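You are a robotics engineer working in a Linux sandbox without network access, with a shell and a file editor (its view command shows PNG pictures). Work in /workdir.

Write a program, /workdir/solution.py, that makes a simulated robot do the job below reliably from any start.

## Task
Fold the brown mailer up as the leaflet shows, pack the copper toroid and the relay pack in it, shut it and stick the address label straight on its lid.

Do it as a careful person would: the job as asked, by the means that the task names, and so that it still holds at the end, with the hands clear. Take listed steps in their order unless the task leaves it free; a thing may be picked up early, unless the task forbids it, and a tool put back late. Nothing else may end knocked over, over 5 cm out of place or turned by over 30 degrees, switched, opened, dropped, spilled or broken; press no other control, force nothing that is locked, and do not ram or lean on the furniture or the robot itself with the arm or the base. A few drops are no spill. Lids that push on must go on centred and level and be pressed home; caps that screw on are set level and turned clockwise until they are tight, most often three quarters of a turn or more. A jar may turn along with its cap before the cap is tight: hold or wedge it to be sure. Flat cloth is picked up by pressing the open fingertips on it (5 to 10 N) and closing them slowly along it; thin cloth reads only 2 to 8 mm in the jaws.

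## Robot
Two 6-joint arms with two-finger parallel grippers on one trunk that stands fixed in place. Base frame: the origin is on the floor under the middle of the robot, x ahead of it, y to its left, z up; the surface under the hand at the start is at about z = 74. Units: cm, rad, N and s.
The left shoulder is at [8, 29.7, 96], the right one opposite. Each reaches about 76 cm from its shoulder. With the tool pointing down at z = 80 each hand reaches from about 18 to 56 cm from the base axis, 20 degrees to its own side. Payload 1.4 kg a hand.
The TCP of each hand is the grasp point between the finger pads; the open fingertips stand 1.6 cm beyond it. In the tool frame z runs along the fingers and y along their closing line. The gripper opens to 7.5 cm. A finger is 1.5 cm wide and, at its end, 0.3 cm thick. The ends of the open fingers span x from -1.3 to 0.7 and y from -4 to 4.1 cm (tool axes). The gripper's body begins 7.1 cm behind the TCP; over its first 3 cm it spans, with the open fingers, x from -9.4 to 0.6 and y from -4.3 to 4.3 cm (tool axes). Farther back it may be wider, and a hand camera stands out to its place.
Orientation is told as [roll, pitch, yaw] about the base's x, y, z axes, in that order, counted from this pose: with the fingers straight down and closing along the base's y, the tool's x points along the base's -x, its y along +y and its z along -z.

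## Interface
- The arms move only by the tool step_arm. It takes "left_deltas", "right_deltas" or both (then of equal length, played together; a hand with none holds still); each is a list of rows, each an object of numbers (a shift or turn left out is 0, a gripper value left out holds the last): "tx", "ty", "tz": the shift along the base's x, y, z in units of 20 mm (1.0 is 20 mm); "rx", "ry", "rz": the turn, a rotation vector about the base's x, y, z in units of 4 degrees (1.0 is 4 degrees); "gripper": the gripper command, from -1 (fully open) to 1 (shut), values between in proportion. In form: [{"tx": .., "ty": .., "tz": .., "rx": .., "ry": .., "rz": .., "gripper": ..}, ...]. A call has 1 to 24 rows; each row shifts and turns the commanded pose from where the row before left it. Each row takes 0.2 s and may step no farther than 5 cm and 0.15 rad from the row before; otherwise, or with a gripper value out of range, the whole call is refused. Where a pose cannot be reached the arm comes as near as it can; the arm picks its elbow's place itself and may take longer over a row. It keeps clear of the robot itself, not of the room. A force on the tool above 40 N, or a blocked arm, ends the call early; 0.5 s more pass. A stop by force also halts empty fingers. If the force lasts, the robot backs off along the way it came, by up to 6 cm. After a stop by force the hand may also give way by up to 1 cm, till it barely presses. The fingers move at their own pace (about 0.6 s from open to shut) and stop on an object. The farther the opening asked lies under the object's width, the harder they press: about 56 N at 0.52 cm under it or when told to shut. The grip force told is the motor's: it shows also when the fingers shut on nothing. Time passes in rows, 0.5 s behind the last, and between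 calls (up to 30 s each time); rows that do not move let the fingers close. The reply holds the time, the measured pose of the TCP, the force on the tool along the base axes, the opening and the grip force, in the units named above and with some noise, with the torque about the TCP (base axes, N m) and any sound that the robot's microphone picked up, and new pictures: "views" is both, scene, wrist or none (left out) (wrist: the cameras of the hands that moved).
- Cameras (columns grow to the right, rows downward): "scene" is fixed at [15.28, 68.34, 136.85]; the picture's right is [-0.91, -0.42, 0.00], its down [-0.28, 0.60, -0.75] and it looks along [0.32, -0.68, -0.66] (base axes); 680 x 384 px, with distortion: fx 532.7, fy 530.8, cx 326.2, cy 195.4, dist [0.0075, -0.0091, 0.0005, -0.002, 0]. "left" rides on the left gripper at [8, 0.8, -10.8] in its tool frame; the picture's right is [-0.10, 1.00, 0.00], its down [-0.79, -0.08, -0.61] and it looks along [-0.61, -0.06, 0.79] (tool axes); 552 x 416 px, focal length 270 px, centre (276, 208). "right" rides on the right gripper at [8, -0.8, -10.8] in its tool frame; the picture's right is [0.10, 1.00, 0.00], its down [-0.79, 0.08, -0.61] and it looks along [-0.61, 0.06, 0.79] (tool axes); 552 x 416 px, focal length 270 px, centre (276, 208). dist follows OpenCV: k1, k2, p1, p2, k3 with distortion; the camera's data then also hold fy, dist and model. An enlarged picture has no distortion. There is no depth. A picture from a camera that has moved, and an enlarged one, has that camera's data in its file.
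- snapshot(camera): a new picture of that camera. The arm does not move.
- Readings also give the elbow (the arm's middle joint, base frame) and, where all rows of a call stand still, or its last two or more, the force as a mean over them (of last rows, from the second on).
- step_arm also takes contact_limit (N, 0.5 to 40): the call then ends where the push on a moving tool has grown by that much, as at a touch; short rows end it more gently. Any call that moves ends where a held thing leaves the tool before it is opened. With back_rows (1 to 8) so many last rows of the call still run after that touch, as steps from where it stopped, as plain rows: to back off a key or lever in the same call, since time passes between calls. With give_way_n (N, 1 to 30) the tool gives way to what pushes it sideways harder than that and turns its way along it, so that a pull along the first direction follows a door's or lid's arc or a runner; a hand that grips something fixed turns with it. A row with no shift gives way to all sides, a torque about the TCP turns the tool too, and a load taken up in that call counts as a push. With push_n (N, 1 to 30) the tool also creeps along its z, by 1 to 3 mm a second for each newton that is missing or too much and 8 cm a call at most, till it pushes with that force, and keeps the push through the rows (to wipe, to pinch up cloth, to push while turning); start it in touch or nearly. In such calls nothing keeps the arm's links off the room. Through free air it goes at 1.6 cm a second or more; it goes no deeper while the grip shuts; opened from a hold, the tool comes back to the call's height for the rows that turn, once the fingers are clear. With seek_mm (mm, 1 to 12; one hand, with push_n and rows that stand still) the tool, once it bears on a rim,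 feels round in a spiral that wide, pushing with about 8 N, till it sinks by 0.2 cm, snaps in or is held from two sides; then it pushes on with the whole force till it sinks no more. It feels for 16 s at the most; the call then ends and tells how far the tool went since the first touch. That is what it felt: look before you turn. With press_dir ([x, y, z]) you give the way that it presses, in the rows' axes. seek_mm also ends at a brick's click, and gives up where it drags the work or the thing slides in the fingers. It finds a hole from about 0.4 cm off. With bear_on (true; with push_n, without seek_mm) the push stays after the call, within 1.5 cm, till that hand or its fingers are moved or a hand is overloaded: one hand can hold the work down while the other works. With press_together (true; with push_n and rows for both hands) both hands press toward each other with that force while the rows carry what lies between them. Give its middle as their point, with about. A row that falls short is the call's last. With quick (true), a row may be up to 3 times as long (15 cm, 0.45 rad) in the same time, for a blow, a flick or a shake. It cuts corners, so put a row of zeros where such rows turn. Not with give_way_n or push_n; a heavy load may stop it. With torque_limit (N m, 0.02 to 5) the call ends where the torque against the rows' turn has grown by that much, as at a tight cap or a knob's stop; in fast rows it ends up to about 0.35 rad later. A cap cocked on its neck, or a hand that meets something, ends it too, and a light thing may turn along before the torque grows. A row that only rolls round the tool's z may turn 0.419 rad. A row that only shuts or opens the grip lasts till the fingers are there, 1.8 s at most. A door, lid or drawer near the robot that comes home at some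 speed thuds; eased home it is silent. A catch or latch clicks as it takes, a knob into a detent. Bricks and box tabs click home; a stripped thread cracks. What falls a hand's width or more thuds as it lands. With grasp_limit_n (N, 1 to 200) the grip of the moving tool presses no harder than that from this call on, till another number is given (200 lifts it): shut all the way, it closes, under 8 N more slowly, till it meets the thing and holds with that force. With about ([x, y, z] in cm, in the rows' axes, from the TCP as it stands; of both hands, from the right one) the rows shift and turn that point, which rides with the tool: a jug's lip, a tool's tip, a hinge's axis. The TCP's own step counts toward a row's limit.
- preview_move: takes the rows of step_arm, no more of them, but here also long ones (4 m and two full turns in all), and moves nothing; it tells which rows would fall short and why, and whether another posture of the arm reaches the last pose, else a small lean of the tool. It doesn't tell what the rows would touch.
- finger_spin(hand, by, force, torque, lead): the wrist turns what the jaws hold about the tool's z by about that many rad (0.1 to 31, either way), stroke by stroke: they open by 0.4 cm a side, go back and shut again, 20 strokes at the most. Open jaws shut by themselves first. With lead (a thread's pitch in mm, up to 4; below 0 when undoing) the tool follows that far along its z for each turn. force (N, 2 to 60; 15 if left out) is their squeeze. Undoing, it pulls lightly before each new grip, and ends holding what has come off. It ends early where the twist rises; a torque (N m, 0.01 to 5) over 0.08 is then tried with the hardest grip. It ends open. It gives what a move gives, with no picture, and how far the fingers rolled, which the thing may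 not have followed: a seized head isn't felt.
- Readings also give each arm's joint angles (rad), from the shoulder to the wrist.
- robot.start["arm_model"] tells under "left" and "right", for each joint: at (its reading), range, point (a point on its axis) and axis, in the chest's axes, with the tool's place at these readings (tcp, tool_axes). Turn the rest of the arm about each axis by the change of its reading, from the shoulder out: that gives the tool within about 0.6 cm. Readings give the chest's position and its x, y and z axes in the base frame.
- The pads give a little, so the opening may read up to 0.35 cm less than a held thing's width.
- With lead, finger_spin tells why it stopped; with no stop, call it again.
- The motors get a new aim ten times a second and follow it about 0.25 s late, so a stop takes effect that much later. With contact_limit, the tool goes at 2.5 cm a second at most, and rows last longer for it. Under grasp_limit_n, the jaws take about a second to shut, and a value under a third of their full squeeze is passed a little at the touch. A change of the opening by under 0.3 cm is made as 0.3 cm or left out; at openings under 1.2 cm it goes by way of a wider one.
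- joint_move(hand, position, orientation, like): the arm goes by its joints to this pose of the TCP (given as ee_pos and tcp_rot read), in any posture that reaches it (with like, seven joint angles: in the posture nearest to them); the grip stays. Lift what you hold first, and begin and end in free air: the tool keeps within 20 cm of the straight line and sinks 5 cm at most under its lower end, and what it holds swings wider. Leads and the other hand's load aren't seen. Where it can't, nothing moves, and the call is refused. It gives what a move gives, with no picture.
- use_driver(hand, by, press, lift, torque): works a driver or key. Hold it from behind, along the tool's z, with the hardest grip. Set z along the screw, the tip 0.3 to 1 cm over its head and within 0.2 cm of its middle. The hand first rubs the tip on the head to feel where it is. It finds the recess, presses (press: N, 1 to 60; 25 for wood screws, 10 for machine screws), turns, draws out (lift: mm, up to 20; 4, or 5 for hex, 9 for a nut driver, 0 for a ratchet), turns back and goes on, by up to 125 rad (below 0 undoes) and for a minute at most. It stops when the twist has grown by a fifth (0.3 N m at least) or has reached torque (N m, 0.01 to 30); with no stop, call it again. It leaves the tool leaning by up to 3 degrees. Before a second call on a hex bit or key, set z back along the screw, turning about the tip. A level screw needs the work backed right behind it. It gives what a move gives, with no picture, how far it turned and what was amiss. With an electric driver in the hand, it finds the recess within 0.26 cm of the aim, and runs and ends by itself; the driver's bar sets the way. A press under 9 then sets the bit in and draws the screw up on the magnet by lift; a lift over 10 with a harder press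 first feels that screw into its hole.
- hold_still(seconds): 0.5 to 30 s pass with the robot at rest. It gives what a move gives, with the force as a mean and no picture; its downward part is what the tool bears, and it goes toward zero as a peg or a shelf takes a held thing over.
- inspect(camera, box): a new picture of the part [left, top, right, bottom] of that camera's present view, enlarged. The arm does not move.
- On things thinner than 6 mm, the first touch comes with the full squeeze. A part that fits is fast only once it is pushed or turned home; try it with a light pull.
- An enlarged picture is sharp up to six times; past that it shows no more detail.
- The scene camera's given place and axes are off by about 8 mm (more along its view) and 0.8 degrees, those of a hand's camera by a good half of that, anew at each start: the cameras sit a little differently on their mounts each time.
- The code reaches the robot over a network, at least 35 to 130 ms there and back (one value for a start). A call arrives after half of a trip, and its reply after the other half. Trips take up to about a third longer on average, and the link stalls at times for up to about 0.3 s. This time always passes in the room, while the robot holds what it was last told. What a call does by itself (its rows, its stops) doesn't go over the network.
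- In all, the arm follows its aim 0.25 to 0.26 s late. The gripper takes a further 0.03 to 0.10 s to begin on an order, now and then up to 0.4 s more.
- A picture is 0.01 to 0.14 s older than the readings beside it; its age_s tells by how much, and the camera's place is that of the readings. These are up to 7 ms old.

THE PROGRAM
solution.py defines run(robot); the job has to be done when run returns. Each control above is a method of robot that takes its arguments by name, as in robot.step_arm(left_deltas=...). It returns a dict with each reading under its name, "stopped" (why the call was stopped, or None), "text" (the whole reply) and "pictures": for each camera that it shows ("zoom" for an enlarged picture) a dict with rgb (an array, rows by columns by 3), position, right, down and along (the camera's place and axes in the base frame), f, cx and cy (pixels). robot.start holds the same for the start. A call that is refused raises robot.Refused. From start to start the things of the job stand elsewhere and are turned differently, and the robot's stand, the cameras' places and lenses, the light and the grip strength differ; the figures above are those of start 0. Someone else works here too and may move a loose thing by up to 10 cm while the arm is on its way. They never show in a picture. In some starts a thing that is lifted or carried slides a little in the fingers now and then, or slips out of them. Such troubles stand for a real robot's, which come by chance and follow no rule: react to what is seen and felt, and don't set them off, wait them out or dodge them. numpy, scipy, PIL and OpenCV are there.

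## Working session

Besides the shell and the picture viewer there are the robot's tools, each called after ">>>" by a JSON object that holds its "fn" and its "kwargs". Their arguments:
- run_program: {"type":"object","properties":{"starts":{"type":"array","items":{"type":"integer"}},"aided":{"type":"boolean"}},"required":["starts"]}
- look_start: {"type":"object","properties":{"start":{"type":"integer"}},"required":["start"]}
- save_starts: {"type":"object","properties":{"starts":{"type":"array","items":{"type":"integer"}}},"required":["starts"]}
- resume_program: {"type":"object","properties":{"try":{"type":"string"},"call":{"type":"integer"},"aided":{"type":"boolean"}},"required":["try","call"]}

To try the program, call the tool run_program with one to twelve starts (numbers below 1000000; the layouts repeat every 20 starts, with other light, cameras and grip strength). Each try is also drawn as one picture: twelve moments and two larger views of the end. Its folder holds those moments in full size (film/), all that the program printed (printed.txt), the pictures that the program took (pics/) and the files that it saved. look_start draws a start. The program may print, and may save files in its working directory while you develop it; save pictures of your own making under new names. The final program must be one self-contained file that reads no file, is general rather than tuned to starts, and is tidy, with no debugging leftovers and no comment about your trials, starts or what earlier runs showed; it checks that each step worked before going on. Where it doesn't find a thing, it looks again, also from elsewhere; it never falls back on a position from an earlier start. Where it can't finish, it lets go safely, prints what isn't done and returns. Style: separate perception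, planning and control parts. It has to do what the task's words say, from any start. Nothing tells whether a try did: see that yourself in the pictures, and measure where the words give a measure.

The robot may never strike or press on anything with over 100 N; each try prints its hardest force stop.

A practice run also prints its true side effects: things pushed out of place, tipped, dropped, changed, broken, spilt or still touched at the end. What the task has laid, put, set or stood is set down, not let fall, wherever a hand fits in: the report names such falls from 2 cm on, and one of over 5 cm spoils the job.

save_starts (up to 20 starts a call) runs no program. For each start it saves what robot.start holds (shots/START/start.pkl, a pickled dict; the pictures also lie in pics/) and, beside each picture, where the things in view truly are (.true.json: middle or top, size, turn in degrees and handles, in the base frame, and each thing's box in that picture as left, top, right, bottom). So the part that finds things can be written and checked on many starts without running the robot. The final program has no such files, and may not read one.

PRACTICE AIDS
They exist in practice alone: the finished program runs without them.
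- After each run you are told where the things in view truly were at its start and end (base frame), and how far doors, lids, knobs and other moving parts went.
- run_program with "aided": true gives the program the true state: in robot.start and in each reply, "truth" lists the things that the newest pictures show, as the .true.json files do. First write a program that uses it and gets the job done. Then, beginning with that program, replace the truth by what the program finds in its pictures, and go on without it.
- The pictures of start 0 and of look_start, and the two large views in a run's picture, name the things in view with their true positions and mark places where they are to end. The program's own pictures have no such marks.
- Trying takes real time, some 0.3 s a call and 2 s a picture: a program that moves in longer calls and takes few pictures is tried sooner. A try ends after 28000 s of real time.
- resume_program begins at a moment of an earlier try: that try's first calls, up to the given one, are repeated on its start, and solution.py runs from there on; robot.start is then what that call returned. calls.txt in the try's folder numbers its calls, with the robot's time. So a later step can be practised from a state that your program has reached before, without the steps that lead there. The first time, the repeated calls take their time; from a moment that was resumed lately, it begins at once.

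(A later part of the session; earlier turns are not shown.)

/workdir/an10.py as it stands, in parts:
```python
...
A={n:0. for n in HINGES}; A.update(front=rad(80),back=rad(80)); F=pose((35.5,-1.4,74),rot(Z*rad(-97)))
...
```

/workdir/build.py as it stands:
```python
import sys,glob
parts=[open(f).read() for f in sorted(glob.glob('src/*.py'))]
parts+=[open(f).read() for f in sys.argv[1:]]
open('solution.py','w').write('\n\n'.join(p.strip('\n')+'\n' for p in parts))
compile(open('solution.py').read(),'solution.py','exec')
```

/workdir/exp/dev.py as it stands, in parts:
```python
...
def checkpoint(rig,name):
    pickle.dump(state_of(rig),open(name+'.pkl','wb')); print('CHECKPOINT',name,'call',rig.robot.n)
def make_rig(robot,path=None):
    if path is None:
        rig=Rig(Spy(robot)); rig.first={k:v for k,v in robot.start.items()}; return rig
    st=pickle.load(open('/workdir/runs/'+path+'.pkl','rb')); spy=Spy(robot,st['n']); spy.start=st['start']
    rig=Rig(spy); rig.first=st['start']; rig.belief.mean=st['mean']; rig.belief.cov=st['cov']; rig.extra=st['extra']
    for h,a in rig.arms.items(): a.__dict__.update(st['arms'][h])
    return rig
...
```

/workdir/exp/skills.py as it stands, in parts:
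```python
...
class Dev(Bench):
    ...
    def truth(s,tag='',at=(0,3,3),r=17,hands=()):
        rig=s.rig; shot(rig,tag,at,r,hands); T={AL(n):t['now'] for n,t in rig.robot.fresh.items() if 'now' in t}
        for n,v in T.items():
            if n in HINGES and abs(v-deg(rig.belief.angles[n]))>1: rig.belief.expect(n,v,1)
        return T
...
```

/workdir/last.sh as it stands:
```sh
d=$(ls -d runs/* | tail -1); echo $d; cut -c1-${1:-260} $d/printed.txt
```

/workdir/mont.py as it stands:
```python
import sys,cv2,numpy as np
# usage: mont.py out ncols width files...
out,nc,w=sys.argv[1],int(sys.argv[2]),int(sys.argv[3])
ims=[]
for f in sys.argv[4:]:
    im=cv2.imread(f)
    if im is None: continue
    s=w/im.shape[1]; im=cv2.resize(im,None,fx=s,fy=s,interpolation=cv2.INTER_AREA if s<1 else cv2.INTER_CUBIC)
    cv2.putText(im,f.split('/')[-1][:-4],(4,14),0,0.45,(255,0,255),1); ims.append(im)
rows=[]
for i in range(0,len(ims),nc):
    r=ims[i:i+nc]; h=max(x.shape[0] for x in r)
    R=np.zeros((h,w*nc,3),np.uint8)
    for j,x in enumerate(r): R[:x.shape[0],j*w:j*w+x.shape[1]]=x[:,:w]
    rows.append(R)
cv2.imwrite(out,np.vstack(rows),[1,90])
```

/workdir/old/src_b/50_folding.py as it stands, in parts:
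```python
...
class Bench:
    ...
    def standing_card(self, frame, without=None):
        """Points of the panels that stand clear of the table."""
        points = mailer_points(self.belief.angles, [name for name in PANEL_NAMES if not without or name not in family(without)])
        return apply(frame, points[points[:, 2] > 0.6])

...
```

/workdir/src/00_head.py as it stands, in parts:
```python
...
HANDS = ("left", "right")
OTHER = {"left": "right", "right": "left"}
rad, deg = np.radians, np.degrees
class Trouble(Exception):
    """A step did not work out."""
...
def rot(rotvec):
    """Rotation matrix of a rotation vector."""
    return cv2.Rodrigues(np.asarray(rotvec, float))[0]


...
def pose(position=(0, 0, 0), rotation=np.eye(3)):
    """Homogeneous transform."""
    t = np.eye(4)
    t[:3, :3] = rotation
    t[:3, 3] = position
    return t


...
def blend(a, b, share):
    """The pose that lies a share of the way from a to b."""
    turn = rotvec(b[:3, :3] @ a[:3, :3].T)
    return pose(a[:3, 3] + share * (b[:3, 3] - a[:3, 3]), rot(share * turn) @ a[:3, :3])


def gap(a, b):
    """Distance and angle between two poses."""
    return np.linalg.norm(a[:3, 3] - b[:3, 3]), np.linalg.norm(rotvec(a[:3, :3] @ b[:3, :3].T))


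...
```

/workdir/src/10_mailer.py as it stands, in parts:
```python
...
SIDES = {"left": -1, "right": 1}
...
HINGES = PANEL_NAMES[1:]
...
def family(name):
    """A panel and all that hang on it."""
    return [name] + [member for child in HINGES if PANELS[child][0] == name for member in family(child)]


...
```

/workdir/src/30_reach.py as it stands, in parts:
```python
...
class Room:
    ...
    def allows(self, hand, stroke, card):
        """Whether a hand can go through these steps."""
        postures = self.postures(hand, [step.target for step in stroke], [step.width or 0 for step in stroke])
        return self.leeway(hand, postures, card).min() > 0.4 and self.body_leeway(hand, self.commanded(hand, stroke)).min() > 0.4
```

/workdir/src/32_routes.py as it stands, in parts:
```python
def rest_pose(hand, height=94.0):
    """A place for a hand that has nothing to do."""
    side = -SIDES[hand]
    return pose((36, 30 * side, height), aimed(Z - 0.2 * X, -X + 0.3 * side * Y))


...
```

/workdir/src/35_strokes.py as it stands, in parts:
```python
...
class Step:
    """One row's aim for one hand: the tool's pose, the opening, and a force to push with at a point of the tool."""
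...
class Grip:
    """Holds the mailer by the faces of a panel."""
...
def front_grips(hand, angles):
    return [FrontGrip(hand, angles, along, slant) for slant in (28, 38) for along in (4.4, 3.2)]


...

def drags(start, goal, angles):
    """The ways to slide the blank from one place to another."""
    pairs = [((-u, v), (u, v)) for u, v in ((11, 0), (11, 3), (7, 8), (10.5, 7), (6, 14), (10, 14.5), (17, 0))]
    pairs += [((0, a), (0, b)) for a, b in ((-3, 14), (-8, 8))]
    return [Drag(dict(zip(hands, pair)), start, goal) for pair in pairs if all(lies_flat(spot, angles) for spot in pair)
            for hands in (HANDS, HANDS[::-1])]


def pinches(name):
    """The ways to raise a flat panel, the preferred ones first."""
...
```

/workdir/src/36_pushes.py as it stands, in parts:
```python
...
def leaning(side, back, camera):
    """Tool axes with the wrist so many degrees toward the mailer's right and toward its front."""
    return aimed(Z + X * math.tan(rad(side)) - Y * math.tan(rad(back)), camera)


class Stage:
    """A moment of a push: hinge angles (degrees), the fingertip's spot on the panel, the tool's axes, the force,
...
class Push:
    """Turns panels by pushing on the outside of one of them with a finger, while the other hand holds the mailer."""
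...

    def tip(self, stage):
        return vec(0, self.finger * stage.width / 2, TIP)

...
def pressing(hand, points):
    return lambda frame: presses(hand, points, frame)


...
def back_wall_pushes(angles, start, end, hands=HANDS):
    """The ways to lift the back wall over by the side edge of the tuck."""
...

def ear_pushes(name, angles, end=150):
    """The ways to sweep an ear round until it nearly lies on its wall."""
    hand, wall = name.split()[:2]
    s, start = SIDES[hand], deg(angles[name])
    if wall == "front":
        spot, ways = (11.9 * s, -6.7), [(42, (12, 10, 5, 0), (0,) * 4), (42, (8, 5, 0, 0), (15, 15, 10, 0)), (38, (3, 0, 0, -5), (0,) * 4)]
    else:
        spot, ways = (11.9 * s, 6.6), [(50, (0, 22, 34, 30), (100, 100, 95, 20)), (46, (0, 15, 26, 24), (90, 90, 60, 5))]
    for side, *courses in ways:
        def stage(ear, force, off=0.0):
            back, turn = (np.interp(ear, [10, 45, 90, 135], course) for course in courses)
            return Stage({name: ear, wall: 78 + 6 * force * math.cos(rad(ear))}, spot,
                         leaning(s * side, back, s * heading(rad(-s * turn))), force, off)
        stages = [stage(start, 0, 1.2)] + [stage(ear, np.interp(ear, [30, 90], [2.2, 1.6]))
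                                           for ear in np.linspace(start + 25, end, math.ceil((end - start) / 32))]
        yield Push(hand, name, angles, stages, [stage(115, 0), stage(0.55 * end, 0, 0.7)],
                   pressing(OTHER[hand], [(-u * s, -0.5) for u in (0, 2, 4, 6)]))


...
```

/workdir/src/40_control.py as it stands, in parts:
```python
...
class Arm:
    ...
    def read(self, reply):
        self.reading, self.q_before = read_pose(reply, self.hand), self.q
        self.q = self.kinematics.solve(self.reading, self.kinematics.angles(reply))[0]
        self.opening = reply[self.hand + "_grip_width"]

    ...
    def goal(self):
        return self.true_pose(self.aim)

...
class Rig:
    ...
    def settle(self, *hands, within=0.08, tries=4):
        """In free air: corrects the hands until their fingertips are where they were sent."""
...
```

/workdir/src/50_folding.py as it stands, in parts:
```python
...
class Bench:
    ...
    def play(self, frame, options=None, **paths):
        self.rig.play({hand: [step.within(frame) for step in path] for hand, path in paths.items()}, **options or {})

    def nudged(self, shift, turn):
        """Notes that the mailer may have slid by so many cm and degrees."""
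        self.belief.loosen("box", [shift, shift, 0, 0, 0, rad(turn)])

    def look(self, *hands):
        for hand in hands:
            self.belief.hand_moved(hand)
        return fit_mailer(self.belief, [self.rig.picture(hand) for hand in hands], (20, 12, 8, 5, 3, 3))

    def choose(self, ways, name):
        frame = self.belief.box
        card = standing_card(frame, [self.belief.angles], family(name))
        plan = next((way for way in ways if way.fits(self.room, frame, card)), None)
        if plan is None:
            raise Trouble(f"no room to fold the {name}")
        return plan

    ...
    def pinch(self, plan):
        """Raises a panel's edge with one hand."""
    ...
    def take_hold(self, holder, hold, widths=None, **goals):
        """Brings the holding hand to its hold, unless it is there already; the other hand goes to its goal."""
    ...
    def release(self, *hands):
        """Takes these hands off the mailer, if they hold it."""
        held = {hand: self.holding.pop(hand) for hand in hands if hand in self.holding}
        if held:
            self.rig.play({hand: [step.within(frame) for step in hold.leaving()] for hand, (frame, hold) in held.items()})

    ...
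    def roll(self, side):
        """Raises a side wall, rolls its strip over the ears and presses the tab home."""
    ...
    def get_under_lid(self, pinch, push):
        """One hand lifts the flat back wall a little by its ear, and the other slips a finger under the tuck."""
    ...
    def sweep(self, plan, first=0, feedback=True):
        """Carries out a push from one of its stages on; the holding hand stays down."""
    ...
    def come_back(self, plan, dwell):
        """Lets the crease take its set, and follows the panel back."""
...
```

>>> {"fn": "resume_program", "kwargs": {"try": "070_start14", "call": 221, "aided": true}}

```text
start 14: the program ran to its end; ended at 465 s after 85 calls; force stops 0; side effects: none; picture: runs/089_start14/film.png
truly, at the start (base frame, cm): brown mailer middle [38.2, 2.4, 74.1], turned -85.0 degrees; copper toroid middle [48.5, 26.3, 74.8], turned 20.0 degrees; brown mailer inside top [38.6, 2.4, 74.3], turned -85.0 degrees; relay pack middle [32.5, 27.2, 74.8], turned -124.0 degrees; address label middle [57.9, -29.0, 81.6], turned -109.0 degrees; brown mailer left wall top middle [36.9, 17.1, 74.1], turned to -0.0 degrees (shut 90.0, open 0.0); brown mailer left inner wall middle [36.7, 20.1, 74.1], turned to -0.0 degrees (shut 90.0, open 0.0); brown mailer left outer wall middle [37.2, 14.0, 74.1], turned to -0.0 degrees (shut 90.0, open 0.0); brown mailer right front ear middle [32.0, -8.7, 74.1], turned to -0.0 degrees (shut 90.0, open 0.0); brown mailer left front ear middle [30.2, 12.1, 74.1], turned to -0.0 degrees (shut 90.0, open 0.0); brown mailer front wall middle [31.0, 1.7, 74.1], turned to 0.0 degrees (shut 90.0, open 0.0); brown mailer left back ear middle [44.5, 13.4, 74.1],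 turned to 0.0 degrees (shut 90.0, open 0.0); brown mailer right outer wall middle [39.3, -9.2, 74.1], turned to -0.0 degrees (shut 90.0, open 0.0); brown mailer right wall top middle [39.5, -12.4, 74.1], turned to -0.0 degrees (shut 90.0, open 0.0); brown mailer right inner wall middle [39.8, -15.4, 74.1], turned to -0.0 degrees (shut 90.0, open 0.0); brown mailer left lid wing middle [51.8, 13.3, 74.1], turned to 0.0 degrees (shut 90.0, open 0.0)
truly, at the end (base frame, cm): brown mailer middle [40.3, -1.6, 74.1], turned -88.0 degrees; copper toroid middle [48.5, 26.3, 74.8], turned 20.0 degrees; brown mailer inside top [40.7, -1.5, 74.3], turned -88.0 degrees; relay pack middle [32.5, 27.2, 74.8], turned -124.0 degrees; address label middle [57.9, -29.0, 81.6], turned -109.0 degrees; brown mailer left wall top middle [40.0, 7.0, 79.8], turned to 82.6 degrees (shut 90.0, open 0.0); brown mailer right wall top middle [40.6, -10.1, 79.8], turned to 79.1 degrees (shut 90.0, open 0.0); brown mailer left front ear middle [37.3, 6.8, 76.8], turned to 89.3 degrees (shut 90.0, open 0.0); brown mailer right inner wall middle [40.6, -9.7, 77.2], turned to 100.0 degrees (shut 90.0, open 0.0); brown mailer left inner wall middle [40.0, 6.6, 77.1], turned to 96.6 degrees (shut 90.0, open 0.0); brown mailer left outer wall middle [40.0, 7.3, 77.0], turned to 89.5 degrees (shut 90.0, open 0.0); brown mailer right outer wall middle [40.7, -10.4, 77.0], turned to 89.6 degrees (shut 90.0, open 0.0); brown mailer front wall middle [35.7, -1.7, 76.9], turned to 88.9 degrees (shut 90.0, open 0.0); brown mailer left back ear middle [43.4, 7.1, 77.2], turned to 89.2 degrees (shut 90.0, open 0.0); brown mailer right back ear middle [44.1, -9.9, 77.2], turned to 89.2 degrees (shut 90.0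, open 0.0); brown mailer left lid wing middle [47.3, 8.4, 83.7], turned to 0.0 degrees (shut 90.0, open 0.0)
truly, parts that move: brown mailer left wall top turns from 90 (shut) to 0 (open) degrees: -0 at the start, -0 to 89.6 on the way, 82.6 at the end; brown mailer left inner wall turns from 90 (shut) to 0 (open) degrees: -0 at the start, -0.1 to 107.7 on the way, 96.6 at the end; brown mailer left outer wall turns from 90 (shut) to 0 (open) degrees: -0 at the start, -0 to 90.4 on the way, 89.5 at the end; brown mailer right front ear turns from 90 (shut) to 0 (open) degrees: -0 at the start, -0 to 90.3 on the way, 89.4 at the end; brown mailer left front ear turns from 90 (shut) to 0 (open) degrees: -0 at the start, -0 to 90 on the way, 89.3 at the end; brown mailer front wall turns from 90 (shut) to 0 (open) degrees: 0 at the start, 0 to 90.7 on the way, 88.9 at the end; brown mailer left back ear turns from 90 (shut) to 0 (open) degrees: 0 at the start, 0 to 90.1 on the way, 89.2 at the end; brown mailer right outer wall turns from 90 (shut) to 0 (open) degrees: -0 at the start, -0 to 90.5 on the way, 89.6 at the end
 10] lag [-0.04  0.19  0.12] more 0.0 {'ri': 7, 'rt': 8, 'ro': 68, 'back': 75}
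   at [88, 24, 10] lag [-0.35  0.12 -0.06] more 0.0 {'ri': 6, 'rt': 8, 'ro': 90, 'back': 75}
   at [92, 48, 12] lag [-0.31  0.08 -0.08] more 0.0 {'ri': 14, 'rt': 42, 'ro': 90, 'lid': 1}
   at [91, 76, 12] lag [ 0.32 -0.12 -0.1 ] more 0.0 {'rt': 74, 'ri': 14, 'ro': 90, 'back': 75}
   at [90, 96, 20] lag [-0.21 -0.16 -0.21] more 0.0 {'rt': 79, 'ri': 42, 'ro': 90, 'back': 75}
   at [90, 96, 48] lag [-0.1  -0.31 -0.13] more 0.0 {'ri': 68, 'ro': 90, 'rt': 83, 'back': 74}
   at [90, 90, 70] lag [ 0.03 -0.22 -0.25] more 0.0 {'ri': 77, 'ro': 89, 'rt': 86, 'back': 74}
light 0.9 9.7 [8.03 0.26 2.07]
   [265] heard: click
stroked 0.96 7.0 [8.12 0.12 0.93] 1 [-0.4, 1.8, 10.3]
8 look n 55 box 39.55 -0.74 -88.0 true [39.6, -0.7, 74.1] -88.0 0 front=89/89 lbe=87/87 lfe=86/86 lo=0/0 rbe=89/89 rfe=89/89 ri=100/100 ro=89/87 rt=78/78 rg=-1/-1 t 423.3
9 right [39.6, -0.7, 74.1] -88.0 0 fw=89 lbe=87 lfe=86 low=0 rbe=89 rfe=89 riw=100 rlw=-1 row=89 rwt=78
CHECKPOINT right_rolled call 271
10 look n 115 box 39.48 -0.73 -87.9 true [39.6, -0.7, 74.1] -88.0 0 back=73/73 front=89/88 lo=0/0 lt=0/1 rbe=89/89 rfe=89/89 ri=100/100 ro=89/89 rt=78/78 rg=-1/-1 t 429.1
11 under [39.4, -0.9, 75.7] -88.0 18 bw=73 fw=90 lfe=86 low=1 lwt=0 rbe=89 rfe=89 riw=100 row=89 rwt=78
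   at [40, 22, 10] lag [0.31 0.59 0.5 ] more 0.0 {'li': 12, 'lt': 37, 'lo': 26, 'back': 74}
   at [65, 22, 10] lag [0.27 0.22 0.76] more 0.0 {'li': 7, 'lt': 29, 'lo': 60}
   at [88, 24, 10] lag [0.14 0.07 0.16] more 0.0 {'li': 6, 'lt': 26, 'lo': 87}
   at [92, 48, 12] lag [-0.   -0.02  0.15] more 0.0 {'li': 12, 'lt': 53, 'lo': 90}
   at [91, 76, 12] lag [-0.31 -0.16 -0.14] more 0.0 {'li': 12, 'lt': 80, 'lo': 88}
   at [90, 96, 20] lag [ 0.19 -0.14 -0.05] more 0.0 {'lt': 84, 'li': 39, 'lo': 87}
   at [90, 96, 48] lag [ 0.09 -0.19 -0.19] more 0.0 {'li': 57, 'lo': 88, 'lt': 90, 'back': 73}
   at [90, 90, 70] lag [ 0.2  -0.17 -0.13] more 0.0 {'li': 74, 'lo': 89, 'lt': 89, 'back': 73}
light 0.93 10.1 [-8.43  0.19  1.9 ]
   [300] heard: click
stroked 0.93 5.8 [-8.39 -0.03  0.66] 1 [-0.2, -1.7, 10.3]
   CHEAT box [39.48 -0.73] -87.9
12 look n 82 box 40.10 -1.39 -88.7 true [40.3, -1.6, 74.1] -88.0 0 front=88/88 lbe=89/89 lfe=89/89 li=96/96 lo=89/89 lt=82/82 rbe=89/89 rfe=89/89 ri=100/100 ro=89/89 rt=79/78 t 464.9
13 left [40.3, -1.6, 74.1] -88.0 0 fw=88 lbe=89 lfe=89 liw=96 low=89 lwt=82 rbe=89 rfe=89 riw=100 row=89 rwt=79
CHECKPOINT left_rolled call 306
```

```bash
cd /workdir; ./last.sh 220 | head -22
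```

```text
runs/089_start14
1 start [39.8, -1.2, 74.2] -89.0 0 lbe=87 lfe=86 lwt=0 rbe=89 rfe=89
2 look n 98 box 39.65 -1.30 -89.2 true [39.8, -1.2, 74.2] -89.0 0 back=64/64 front=71/71 lbe=87/87 rbe=89/88 rfe=89/89 rg=-1/-1 tuck=1/2 t 343.7
   at [78, 8, 2] lag [0.16 0.23 1.09] more -0.2 {'tuck': 1, 'lid': 0}
   at [97, 8, 2] lag [ 0.1  -0.55  0.51] more 0.2 {'tuck': 1, 'lid': 12}
3 pushed [39.7, -1.2, 74.2] -89.0 0 bw=93 fw=71 lid=11 rbe=89 rfe=89 rlw=-1 rwt=0 tf=1
4 look n 118 box 39.51 -1.22 -88.9 true [39.6, -1.2, 74.1] -89.0 0 back=79/80 front=71/71 lid=1/0 rbe=89/88 rfe=89/89 rt=0/0 rg=-1/-1 tuck=1/1 t 383.3
5 upright [39.6, -1.2, 74.1] -89.0 0 bw=79 fw=71 lid=1 rbe=89 rfe=89 rlw=-1 rwt=0 tf=1
CHECKPOINT upright call 238
6 look n 104 box 39.42 -1.25 -88.9 true [39.6, -1.2, 74.1] -89.0 0 back=79/80 front=71/71 lbe=87/87 lfe=86/86 lt=0/1 rt=0/0 t 389.6
7 under [39.5, -0.9, 75.6] -89.0 16 bw=76 fw=73 lbe=87 lfe=86 lwt=0 rbe=89 rfe=89 row=1 rwt=0
   at [40, 22, 10] lag [-0.07 -0.03 -0.03] more 0.0 {'ri': 8, 'rt': 10, 'ro': 44, 'back': 75}
   at [65, 22, 10] lag [-0.04  0.19  0.12] more 0.0 {'ri': 7, 'rt': 8, 'ro': 68, 'back': 75}
   at [88, 24, 10] lag [-0.35  0.12 -0.06] more 0.0 {'ri': 6, 'rt': 8, 'ro': 90, 'back': 75}
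   at [92, 48, 12] lag [-0.31  0.08 -0.08] more 0.0 {'ri': 14, 'rt': 42, 'ro': 90, 'lid': 1}
   at [91, 76, 12] lag [ 0.32 -0.12 -0.1 ] more 0.0 {'rt': 74, 'ri': 14, 'ro': 90, 'back': 75}
   at [90, 96, 20] lag [-0.21 -0.16 -0.21] more 0.0 {'rt': 79, 'ri': 42, 'ro': 90, 'back': 75}
   at [90, 96, 48] lag [-0.1  -0.31 -0.13] more 0.0 {'ri': 68, 'ro': 90, 'rt': 83, 'back': 74}
   at [90, 90, 70] lag [ 0.03 -0.22 -0.25] more 0.0 {'ri': 77, 'ro': 89, 'rt': 86, 'back': 74}
light 0.9 9.7 [8.03 0.26 2.07]
   [265] heard: click
stroked 0.96 7.0 [8.12 0.12 0.93] 1 [-0.4, 1.8, 10.3]
```

```bash
cd /workdir; sed -n '/^def run/,$p' runs/060_start14/solution.py; cut -c1-200 runs/060_start14/printed.txt | tail -22; grep -l "fw=14[0-9]\|front=14[0-9]\|'front': 14" runs/*/printed.txt | head; grep -h "'front': 1[1-4]" runs/05[5-8]*/printed.txt | cut -c1-200 | head -20
```

```text
def run(robot):
    rig=make_rig(robot,'058_start14/front'); b=Dev(rig); A=lambda:rig.belief.angles
    push=b.choose(back_wall_pushes(A(),7,85),'back'); pinch=b.choose([p for p in pinches('back') if p.hand!=push.hand],'back')
    print(b.get_under_lid(pinch,push)); b.truth('rest'); b.take_hold(push); b.sweep(push); b.truth('one')
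    push=b.choose(back_wall_pushes(A(),deg(A()['back']),140),'back'); b.push(push,8); b.release(*HANDS); b.truth('two'); b.look(*HANDS); checkpoint(rig,'back')
1 look n 187 box 35.15 -1.57 -95.0 true [35.3, -1.4, 74.2] -95.0 0 front=80/80 rfe=-1/0 t 138.5
   tilt -0.7 w 7.02 f 8.5 drift 0.11 [0.5, -1.3, 22.6] -0.27 -0.03
2 under [35.4, -1.5, 74.2] -95.0 0 bw=9 rbe=5 rfe=-1
True
3 rest [35.4, -1.7, 74.3] -96.0 2 bw=2 lid=2 rbe=1 rfe=-1
   at {'back': np.float64(19.0), 'lid': 8.1, 'tuck': 1.8} lag [ 0.48 -0.01  1.29] more 1.7 {'front': 80.3, 'lid': 6.8, 'back': 9.5}
   at {'back': np.float64(52.0), 'lid': 8.1, 'tuck': 1.8} lag [0.67 0.12 0.89] more 2.2 {'front': 80.3, 'lid': 10.8, 'back': 46.6}
   at {'back': np.float64(85.0), 'lid': 8.1, 'tuck': 1.8} lag [0.16 1.07 1.03] more 0.4 {'front': 80.3, 'back': 90.4, 'lid': 8.6}
   at {'back': np.float64(85.0), 'lid': 8.1, 'tuck': 1.8} lag [0.01 0.69 0.97] more -0.7 {'front': 80.3, 'back': 89.2, 'lid': 7.5}
4 pushed [35.4, -1.7, 74.1] -97.0 0 bw=89 fw=80 lid=7 rbe=1 rfe=-1
5 one [35.4, -1.7, 74.1] -97.0 0 bw=42 fw=80 lid=1 rbe=1 rfe=-1 tf=0
   at {'back': np.float64(54.0), 'lid': 8.1, 'tuck': 1.8} lag [-0.06 -0.14  0.54] more 0.5 {'lo': 1.6, 'lid': 2.0, 'front': 80.3}
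   at {'back': np.float64(82.66666666666667), 'lid': 8.1, 'tuck': 1.8} lag [-0.16  0.19  0.46] more 0.2 {'lid': 5.5, 'front': 80.3}
   at {'back': np.float64(111.33333333333334), 'lid': 8.1, 'tuck': 1.8} lag [-0.15  0.38  0.13] more -0.3 {'lid': 6.6, 'front': 80.3}
   at {'back': np.float64(140.0), 'lid': 8.1, 'tuck': 1.8} lag [ 0.02 -0.03 -0.21] more -0.1 {'lbe': -1.8, 'tuck': 1.6, 'lid': 12.1, 'front': 80.3}
   at {'back': np.float64(140.0), 'lid': 8.1, 'tuck': 1.8} lag [ 0.01  0.01 -0.07] more 0.0 {'lbe': -2.5, 'tuck': 1.6, 'lid': 11.9, 'front': 80.3}
6 pushed [35.4, -1.8, 74.2] -97.0 0 fw=80 lbe=-3 lfe=-1 lwt=1 lid=11 rfe=-1 tf=1
7 two [35.4, -1.8, 74.2] -97.0 0 bw=79 fw=80 lbe=-1 lfe=-1 lwt=1 lid=1 tf=1
8 look n 120 box 35.19 -1.89 -97.0 true [35.4, -1.8, 74.2] -97.0 0 back=79/79 front=80/80 lbe=-1/-1 lfe=-1/0 lt=1/1 lid=1/1 rbe=-1/-1 tuck=1/2 t 205.5
CHECKPOINT back call 131
runs/056_start14/printed.txt
   at 175.0 lag 0.9360682834610915 1.7180076351447524 {'front': 143.4, 'lfe': -17.1, 'rfe': -17.1, 'rg': 91.1}
   at 143.0 lag 0.5532678981941752 0.07841787432933023 {'front': 135.2}
```

```bash
cd /workdir
python3 - <<'EOF'
import re
p='src/36_pushes.py'; s=open(p).read()
new='''def wall_creases(angles):
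    """The ways to press the raised back wall as far over as it goes, so that it will stay upright."""
    for lean, back, u in ((52, -14, 0), (58, -14, 0), (52, -20, 2)):
        for hand, s in SIDES.items():
            stage = lambda wall, force, off=0.0: Stage({"back": wall, "lid": 3 * force}, (u * s, 13.2),
                                                       leaning(s * lean, np.interp(wall, [75, 105, 145], [back, 0, 8]), -Y), force, off)
            stages = [stage(deg(angles["back"]), 0, 1.5), stage(105, 0.6), stage(130, 1.2), stage(143, 3.5)]
            yield Push(hand, "lid", angles, stages, [stage(110, 0), stage(84, 0, 1)],
                       pressing(OTHER[hand], [(-u * s, -2.5) for u in (12, 13.5, 16.5)]), touched=["tuck"])


def ear_pushes('''
s=s.replace('def ear_pushes(',new,1)
open(p,'w').write(s)
p='src/50_folding.py'; s=open(p).read()
new='''    def carry(self, goal):
        """Slides the mailer to a new place by its front wall."""
        start, angles = self.belief.box, self.belief.angles
        ways = [Carry(hand, grip, start, goal) for hand in HANDS for grip in front_grips(hand, angles)]
        plan = next((way for way in ways if way.fits(self.room, angles)), None)
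        if plan is None:
            raise Trouble("no room to slide the mailer")
        hand, grip = plan.hand, plan.grip
        self.take_hold(hand, grip, **{OTHER[hand]: rest_pose(OTHER[hand])})
        start = self.holding[hand][0]
        count = math.ceil(max(np.array(gap(start, goal)) / [1.2, 0.05]))
        self.rig.play({hand: [Step(blend(start, goal, (i + 1) / count) @ grip.first) for i in range(count)]})
        self.rig.settle(hand, within=0.2, tries=2)
        self.belief.mean[self.belief.part["box"][[0, 1, 5]]] = [*goal[:2, 3], math.atan2(goal[1, 0], goal[0, 0])]
        self.holding[hand] = (goal, Grip(grip.first, (), grip.first))
        self.release(hand)
        self.nudged(0.5, 3)
        self.look(hand)

    def tip('''
s=s.replace('    def tip(',new,1)
open(p,'w').write(s)
p='src/35_strokes.py'; s=open(p).read()
new='''class Carry:
    """Slides the mailer by a grip on its front wall."""

    def __init__(self, hand, grip, start, goal):
        self.hand, self.grip, self.start, self.goal = hand, grip, start, goal

    def fits(self, room, angles):
        for share in (0, 0.5, 1):
            frame = blend(self.start, self.goal, share)
            stroke = [Step(frame @ tool, self.grip.width) for tool in (self.grip.approach, self.grip.first)]
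            if not room.allows(self.hand, stroke, standing_card(frame, [angles], self.grip.touched)):
                return False
        return True


def drags('''
s=s.replace('def drags(',new,1)
open(p,'w').write(s)
EOF
cat > an21.py <<'EOF'
from an10 import *
def mm(ways,F): return ''.join('x' if p.fits(room,F,standing_card(F,[A],family('back'))) else '.' for p in ways)
for x,y,yaw in ((33,0,-90),(35,0,-90),(37.5,0,-90),(39,0,-90),(37.5,0,-95),(37.5,5,-90)):
  F=pose((x,y,74),rot(Z*rad(yaw))); A={n:0. for n in HINGES}; A.update(front=rad(80))
  print(x,y,yaw,'pinch',mm(pinches('back'),F),'p1',mm(back_wall_pushes(A,7,85),F),'p2',mm(back_wall_pushes(A,42,132),F),end=' ')
  A.update(back=rad(74)); print('p3',mm(wall_creases(A),F),end=' '); A.update(back=rad(85))
  for n in ('right back ear','right front ear','left back ear','left front ear'):
      print(n[0]+n.split()[1][0],mm(ear_pushes(n,A),F),end=' '); A[n]=rad(87)
  print('re',mm(back_wall_pushes(A,68,97),F))
EOF
python3 an21.py
```

```text
33 0 -90 pinch xxxxxxxxxxxx p1 xxxx.. p2 xxxxxx p3 xxxxxx rb x. rf xxx lb x. lf xx. re xxxxxx
35 0 -90 pinch xxxxxxxxxxxx p1 xxxx.. p2 xxxxxx p3 xxxxxx rb x. rf xxx lb x. lf xxx re xxxxxx
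37.5 0 -90 pinch xxxxxxxxxxxx p1 xxxx.. p2 xxxxxx p3 xxxx.. rb x. rf xxx lb x. lf xxx re xxxxxx
39 0 -90 pinch xxxxxxxxxxxx p1 ..xx.. p2 ..xxxx p3 ..xx.. rb x. rf xxx lb x. lf xxx re ..xxxx
37.5 0 -95 pinch xxxxxxxxxxxx p1 .xxx.. p2 .xxxxx p3 .x.x.x rb x. rf xxx lb x. lf xxx re .xxxxx
37.5 5 -90 pinch xxxxxxxxxxxx p1 xxxx.. p2 x.xxxx p3 xxxx.. rb x. rf xxx lb x. lf xxx re xxxxxx
```

```bash
cd /workdir; cat > exp/e54.py <<'EOF'
def run(robot):
    rig=make_rig(robot,'058_start14/front'); b=Dev(rig); A=lambda:rig.belief.angles
    b.carry(pose((37.5,0,74),rot(Z*rad(-90))))
    push=b.choose(back_wall_pushes(A(),7,85),'back'); pinch=b.choose([p for p in pinches('back') if p.hand!=push.hand],'back')
    print(b.get_under_lid(pinch,push)); b.take_hold(pinch.hand,push.hold); b.sweep(push); b.come_back(push,0); b.truth('one')
    b.push(b.choose(back_wall_pushes(A(),deg(A()['back']),132),'back'),0); b.truth('two')
    b.push(b.choose(wall_creases(A()),'back'),20); b.truth('three'); checkpoint(rig,'back')
    for n in ('right back ear','right front ear','left back ear','left front ear'):
        b.push(b.choose(ear_pushes(n,A()),n),2); b.truth(n.replace(' ','_'))
    plan=b.choose(back_wall_pushes(A(),deg(A()['back']),97),'back'); plan.returns[0].angles['back']=84
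    b.push(plan,10); b.release(*HANDS); b.look(*HANDS); b.truth('upright'); checkpoint(rig,'upright')
    for side in ('right','left'):
        b.roll(side); b.look(*HANDS); b.truth(side); checkpoint(rig,side+'_rolled')
EOF
python3 build.py exp/dev.py exp/skills.py exp/e54.py
```

```text
(no output)
```

>>> {"fn": "resume_program", "kwargs": {"try": "058_start14", "call": 81, "aided": true}}

```text
start 14: the program crashed; ended at 280 s after 92 calls; force stops 1, the hardest at 40 N; side effects: order is still touched; order right back ear is still touched; picture: runs/090_start14/film.png
truly, at the start (base frame, cm): brown mailer middle [38.2, 2.4, 74.1], turned -85.0 degrees; copper toroid middle [48.5, 26.3, 74.8], turned 20.0 degrees; brown mailer inside top [38.6, 2.4, 74.3], turned -85.0 degrees; relay pack middle [32.5, 27.2, 74.8], turned -124.0 degrees; address label middle [57.9, -29.0, 81.6], turned -109.0 degrees; brown mailer left wall top middle [36.9, 17.1, 74.1], turned to -0.0 degrees (shut 90.0, open 0.0); brown mailer left inner wall middle [36.7, 20.1, 74.1], turned to -0.0 degrees (shut 90.0, open 0.0); brown mailer left outer wall middle [37.2, 14.0, 74.1], turned to -0.0 degrees (shut 90.0, open 0.0); brown mailer right front ear middle [32.0, -8.7, 74.1], turned to -0.0 degrees (shut 90.0, open 0.0); brown mailer left front ear middle [30.2, 12.1, 74.1], turned to -0.0 degrees (shut 90.0, open 0.0); brown mailer front wall middle [31.0, 1.7, 74.1], turned to 0.0 degrees (shut 90.0, open 0.0); brown mailer left back ear middle [44.5, 13.4, 74.1], turned to 0.0 degrees (shut 90.0, open 0.0); brown mailer right outer wall middle [39.3, -9.2, 74.1], turned to -0.0 degrees (shut 90.0, open 0.0); brown mailer right wall top middle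 [39.5, -12.4, 74.1], turned to -0.0 degrees (shut 90.0, open 0.0); brown mailer right inner wall middle [39.8, -15.4, 74.1], turned to -0.0 degrees (shut 90.0, open 0.0); brown mailer left lid wing middle [51.8, 13.3, 74.1], turned to 0.0 degrees (shut 90.0, open 0.0)
truly, at the end (base frame, cm): brown mailer middle [38.4, -0.5, 74.1], turned -88.0 degrees; copper toroid middle [48.5, 26.3, 74.8], turned 20.0 degrees; relay pack middle [32.5, 27.2, 74.8], turned -124.0 degrees; address label middle [57.9, -29.0, 81.6], turned -109.0 degrees; brown mailer right back ear middle [41.8, -8.7, 77.1], turned to 92.4 degrees (shut 90.0, open 0.0); brown mailer right outer wall middle [38.8, -12.1, 74.1], turned to -0.0 degrees (shut 90.0, open 0.0); brown mailer right wall top middle [38.9, -15.2, 74.2], turned to 0.1 degrees (shut 90.0, open 0.0); brown mailer left outer wall middle [38.0, 11.2, 74.2], turned to 0.8 degrees (shut 90.0, open 0.0); brown mailer right front ear middle [33.7, -11.1, 76.7], turned to -1.0 degrees (shut 90.0, open 0.0); brown mailer left front ear middle [33.0, 9.8, 76.7], turned to -1.0 degrees (shut 90.0, open 0.0); brown mailer left back ear middle [43.1, 10.2, 76.7], turned to -0.3 degrees (shut 90.0, open 0.0); brown mailer front wall middle [33.4, -0.6, 76.9], turned to 80.1 degrees (shut 90.0, open 0.0); brown mailer back wall middle [43.5, -0.3, 76.9], turned to 78.9 degrees (shut 90.0, open 0.0); brown mailer right lid wing middle [44.9, -9.9, 84.0], turned to 6.3 degrees (shut 90.0, open 0.0); brown mailer right inner wall middle [39.0, -18.3, 74.2], turned to 0.1 degrees (shut 90.0, open 0.0); brown mailer left wall top middle [37.9, 14.3, 74.2], turned to 0.8 degrees (shut 90.0, open 0.0)
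truly, parts that move: brown mailer left wall top turns from 90 (shut) to 0 (open) degrees: -0 at the start, -0 to 0.8 on the way, 0.8 at the end; brown mailer left inner wall turns from 90 (shut) to 0 (open) degrees: -0 at the start, -0.1 to -0 on the way, -0.1 at the end; brown mailer left outer wall turns from 90 (shut) to 0 (open) degrees: -0 at the start, -0.1 to 3.2 on the way, 0.8 at the end; brown mailer right front ear turns from 90 (shut) to 0 (open) degrees: -0 at the start, -3.6 to 0.1 on the way, -1 at the end; brown mailer left front ear turns from 90 (shut) to 0 (open) degrees: -0 at the start, -3.6 to 0.1 on the way, -1 at the end; brown mailer front wall turns from 90 (shut) to 0 (open) degrees: 0 at the start, 0 to 136.4 on the way, 80.1 at the end; brown mailer left back ear turns from 90 (shut) to 0 (open) degrees: 0 at the start, -12.3 to 0.5 on the way, -0.3 at the end; brown mailer right outer wall turns from 90 (shut) to 0 (open) degrees: -0 at the start, -0 to 0.8 on the way, -0 at the end
wt=0 lid=6 rfe=-1 tf=0
10 two [37.7, -1.0, 74.2] -94.0 0 bw=65 fw=80 lfe=-1 lwt=0 lid=1 tf=0
11 look n 92 box 37.63 -0.93 -93.7 true [37.7, -1.0, 74.2] -94.0 0 back=65/65 lfe=-1/0 lt=0/0 lid=1/1 tuck=0/0 t 216.3
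   at [105, 2] lag [-0.05 -0.12  0.73] more 0.5 {'lid': 1, 'back': 104}
   at [130, 4] lag [ 0.02 -0.09  0.44] more -1.0 {'lid': 2, 'back': 130}
   at [143, 10] lag [ 0.08 -0.76 -0.08] more 0.4 {'lid': 7, 'back': 139}
12 pushed [37.5, -1.0, 74.2] -94.0 0 bw=142 fw=80 lbe=-12 lfe=-1 lwt=0 lid=7 tf=0
13 three [37.5, -1.0, 74.2] -95.0 0 bw=83 lbe=0 lfe=-1 lwt=0 lid=1 rbe=0 tf=0
CHECKPOINT back call 155
14 look n 102 box 37.54 -1.10 -94.6 true [37.5, -1.0, 74.2] -95.0 0 back=83/84 front=80/80 lbe=0/0 lfe=-1/0 lt=0/0 rbe=0/0 t 264.2
   at [25, 90] lag [0.22 0.17 0.26] more -1.0 {'rbe': 27, 'back': 84}
   at [56, 84] lag [-0.   -0.29  0.11] more -0.1 {'rbe': 47, 'back': 87}
   at [87, 78] lag [0.12 0.09 0.32] more -0.3 {'rbe': 91, 'back': 84}
   [173] stopped in row 1 (left hand): the force on the tool passed its limit at 40 N (the readings are from after the stop); the commanded pose is now the measured one
stopped: stopped in row 1 (left hand): the force on the tool passed its limit at 40 N (the readings are from after the stop); the commanded pose is now the measured one
Traceback (most recent call last):
  File "solution.py", line 1868, in run
    b.push(b.choose(ear_pushes(n,A()),n),2); b.truth(n.replace(' ','_'))
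    ~~~~~~^^^^^^^^^^^^^^^^^^^^^^^^^^^^^^^^^
  File "solution.py", line 1621, in push
    self.sweep(plan)
    ~~~~~~~~~~^^^^^^
  File "solution.py", line 1705, in sweep
    self.play(frame, **{hand: path})
    ~~~~~~~~~^^^^^^^^^^^^^^^^^^^^^^^
  File "solution.py", line 1454, in play
    self.rig.play({hand: [step.within(frame) for step in path] for hand, path in paths.items()}, **options or {})
    ~~~~~~~~~~~~~^^^^^^^^^^^^^^^^^^^^^^^^^^^^^^^^^^^^^^^^^^^^^^^^^^^^^^^^^^^^^^^^^^^^^^^^^^^^^^^^^^^^^^^^^^^^^^^^
  File "solution.py", line 1383, in play
    played = self.send({hand: self.arms[hand].rows([path[min(i, len(path) - 1)] for i in part])
  File "solution.py", line 1374, in send
    raise Trouble("a hand was stopped")
<run_path>.Trouble: a hand was stopped
```

```bash
cd /workdir; ./last.sh 190 | grep -v "^   at \[[0-9]*, [0-9]*\] " | head -70
```

```text
runs/090_start14
1 look n 342 box 35.24 -1.48 -94.8 true [35.3, -1.4, 74.2] -95.0 0 front=80/79 lfe=-1/0 rfe=-1/0 t 134.2
2 look n 118 box 37.51 -0.48 -89.8 true [37.7, -0.4, 74.2] -90.0 0 front=80/79 lfe=-1/0 rfe=-1/0 t 143.1
3 look n 187 box 37.53 -0.50 -90.1 true [37.7, -0.4, 74.2] -90.0 0 rfe=-1/0 t 147.7
   tilt -0.7 w 7.02 f 16.4 drift 0.00 [0.8, 0.3, 22.1] -0.08 0.18
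4 under [37.8, -0.5, 74.2] -90.0 0 bw=10 rbe=4 rfe=-1
True
5 look n 77 box 37.44 -0.88 -91.8 true [37.6, -0.8, 74.2] -92.0 0 back=2/2 front=80/80 lid=1/2 rbe=1/1 rfe=-1/0 ro=0/0 t 165.5
   at [19, 8, 2] lag [ 0.8  -0.13  0.73] more 3.4 {'tuck': 0, 'lid': 8, 'back': 10}
   at [52, 8, 2] lag [0.63 0.52 0.44] more 3.1 {'tuck': 0, 'lid': 11, 'back': 48}
   at [85, 8, 2] lag [-0.09  0.32  0.72] more -0.7 {'tuck': 1, 'lid': 7, 'back': 89}
6 pushed [37.8, -1.0, 74.1] -94.0 0 bw=88 fw=80 lid=6 rbe=1 rfe=-1 tf=0
7 one [37.8, -1.0, 74.1] -94.0 0 bw=44 fw=80 lid=1 rbe=1 rfe=-1 tf=0
8 look n 146 box 37.64 -1.00 -93.5 true [37.8, -1.0, 74.1] -94.0 0 back=44/44 front=80/80 lfe=-1/0 lid=1/1 tuck=0/0 t 191.2
   at [56, 8, 2] lag [-0.15 -0.01  0.87] more 0.4 {'tuck': 1, 'lid': 2}
   at [94, 8, 2] lag [-0.2   0.16  0.73] more 0.0 {'tuck': 1, 'lid': 6, 'back': 97}
   at [132, 8, 2] lag [-0.01  0.05  0.13] more -0.1 {'tuck': 1, 'lid': 6}
9 pushed [37.7, -1.0, 74.2] -94.0 0 fw=80 lfe=-1 lwt=0 lid=6 rfe=-1 tf=0
10 two [37.7, -1.0, 74.2] -94.0 0 bw=65 fw=80 lfe=-1 lwt=0 lid=1 tf=0
11 look n 92 box 37.63 -0.93 -93.7 true [37.7, -1.0, 74.2] -94.0 0 back=65/65 lfe=-1/0 lt=0/0 lid=1/1 tuck=0/0 t 216.3
12 pushed [37.5, -1.0, 74.2] -94.0 0 bw=142 fw=80 lbe=-12 lfe=-1 lwt=0 lid=7 tf=0
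13 three [37.5, -1.0, 74.2] -95.0 0 bw=83 lbe=0 lfe=-1 lwt=0 lid=1 rbe=0 tf=0
CHECKPOINT back call 155
14 look n 102 box 37.54 -1.10 -94.6 true [37.5, -1.0, 74.2] -95.0 0 back=83/84 front=80/80 lbe=0/0 lfe=-1/0 lt=0/0 rbe=0/0 t 264.2
   [173] stopped in row 1 (left hand): the force on the tool passed its limit at 40 N (the readings are from after the stop); the commanded pose is now the measured one
stopped: stopped in row 1 (left hand): the force on the tool passed its limit at 40 N (the readings are from after the stop); the commanded pose is now the measured one
Traceback (most recent call last):
  File "solution.py", line 1868, in run
    b.push(b.choose(ear_pushes(n,A()),n),2); b.truth(n.replace(' ','_'))
    ~~~~~~^^^^^^^^^^^^^^^^^^^^^^^^^^^^^^^^^
  File "solution.py", line 1621, in push
    self.sweep(plan)
    ~~~~~~~~~~^^^^^^
  File "solution.py", line 1705, in sweep
    self.play(frame, **{hand: path})
    ~~~~~~~~~^^^^^^^^^^^^^^^^^^^^^^^
  File "solution.py", line 1454, in play
    self.rig.play({hand: [step.within(frame) for step in path] for hand, path in paths.items()}, **options or {})
    ~~~~~~~~~~~~~^^^^^^^^^^^^^^^^^^^^^^^^^^^^^^^^^^^^^^^^^^^^^^^^^^^^^^^^^^^^^^^^^^^^^^^^^^^^^^^^^^^^^^^^^^^^^^^^
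  File "solution.py", line 1383, in play
    played = self.send({hand: self.arms[hand].rows([path[min(i, len(path) - 1)] for i in part])
  File "solution.py", line 1374, in send
    raise Trouble("a hand was stopped")
<run_path>.Trouble: a hand was stopped
```

```bash
cd /workdir; tail -12 runs/090_start14/calls.txt | cut -c1-300; ls runs/090_start14/film | tail -3; python3 mont.py v/a.jpg 2 680 $(ls runs/090_start14/film/* | tail -2)
```

```text
162 268.9 s step_arm
163 270.4 s step_arm
164 271.5 s step_arm
165 272.5 s step_arm
166 272.6 s inspect
167 274.0 s step_arm
168 274.9 s step_arm
169 275.0 s inspect
170 276.4 s step_arm
171 276.4 s inspect
172 279.7 s step_arm
173 280.3 s step_arm
09_191s.png
10_229s.png
11_280s.png
```

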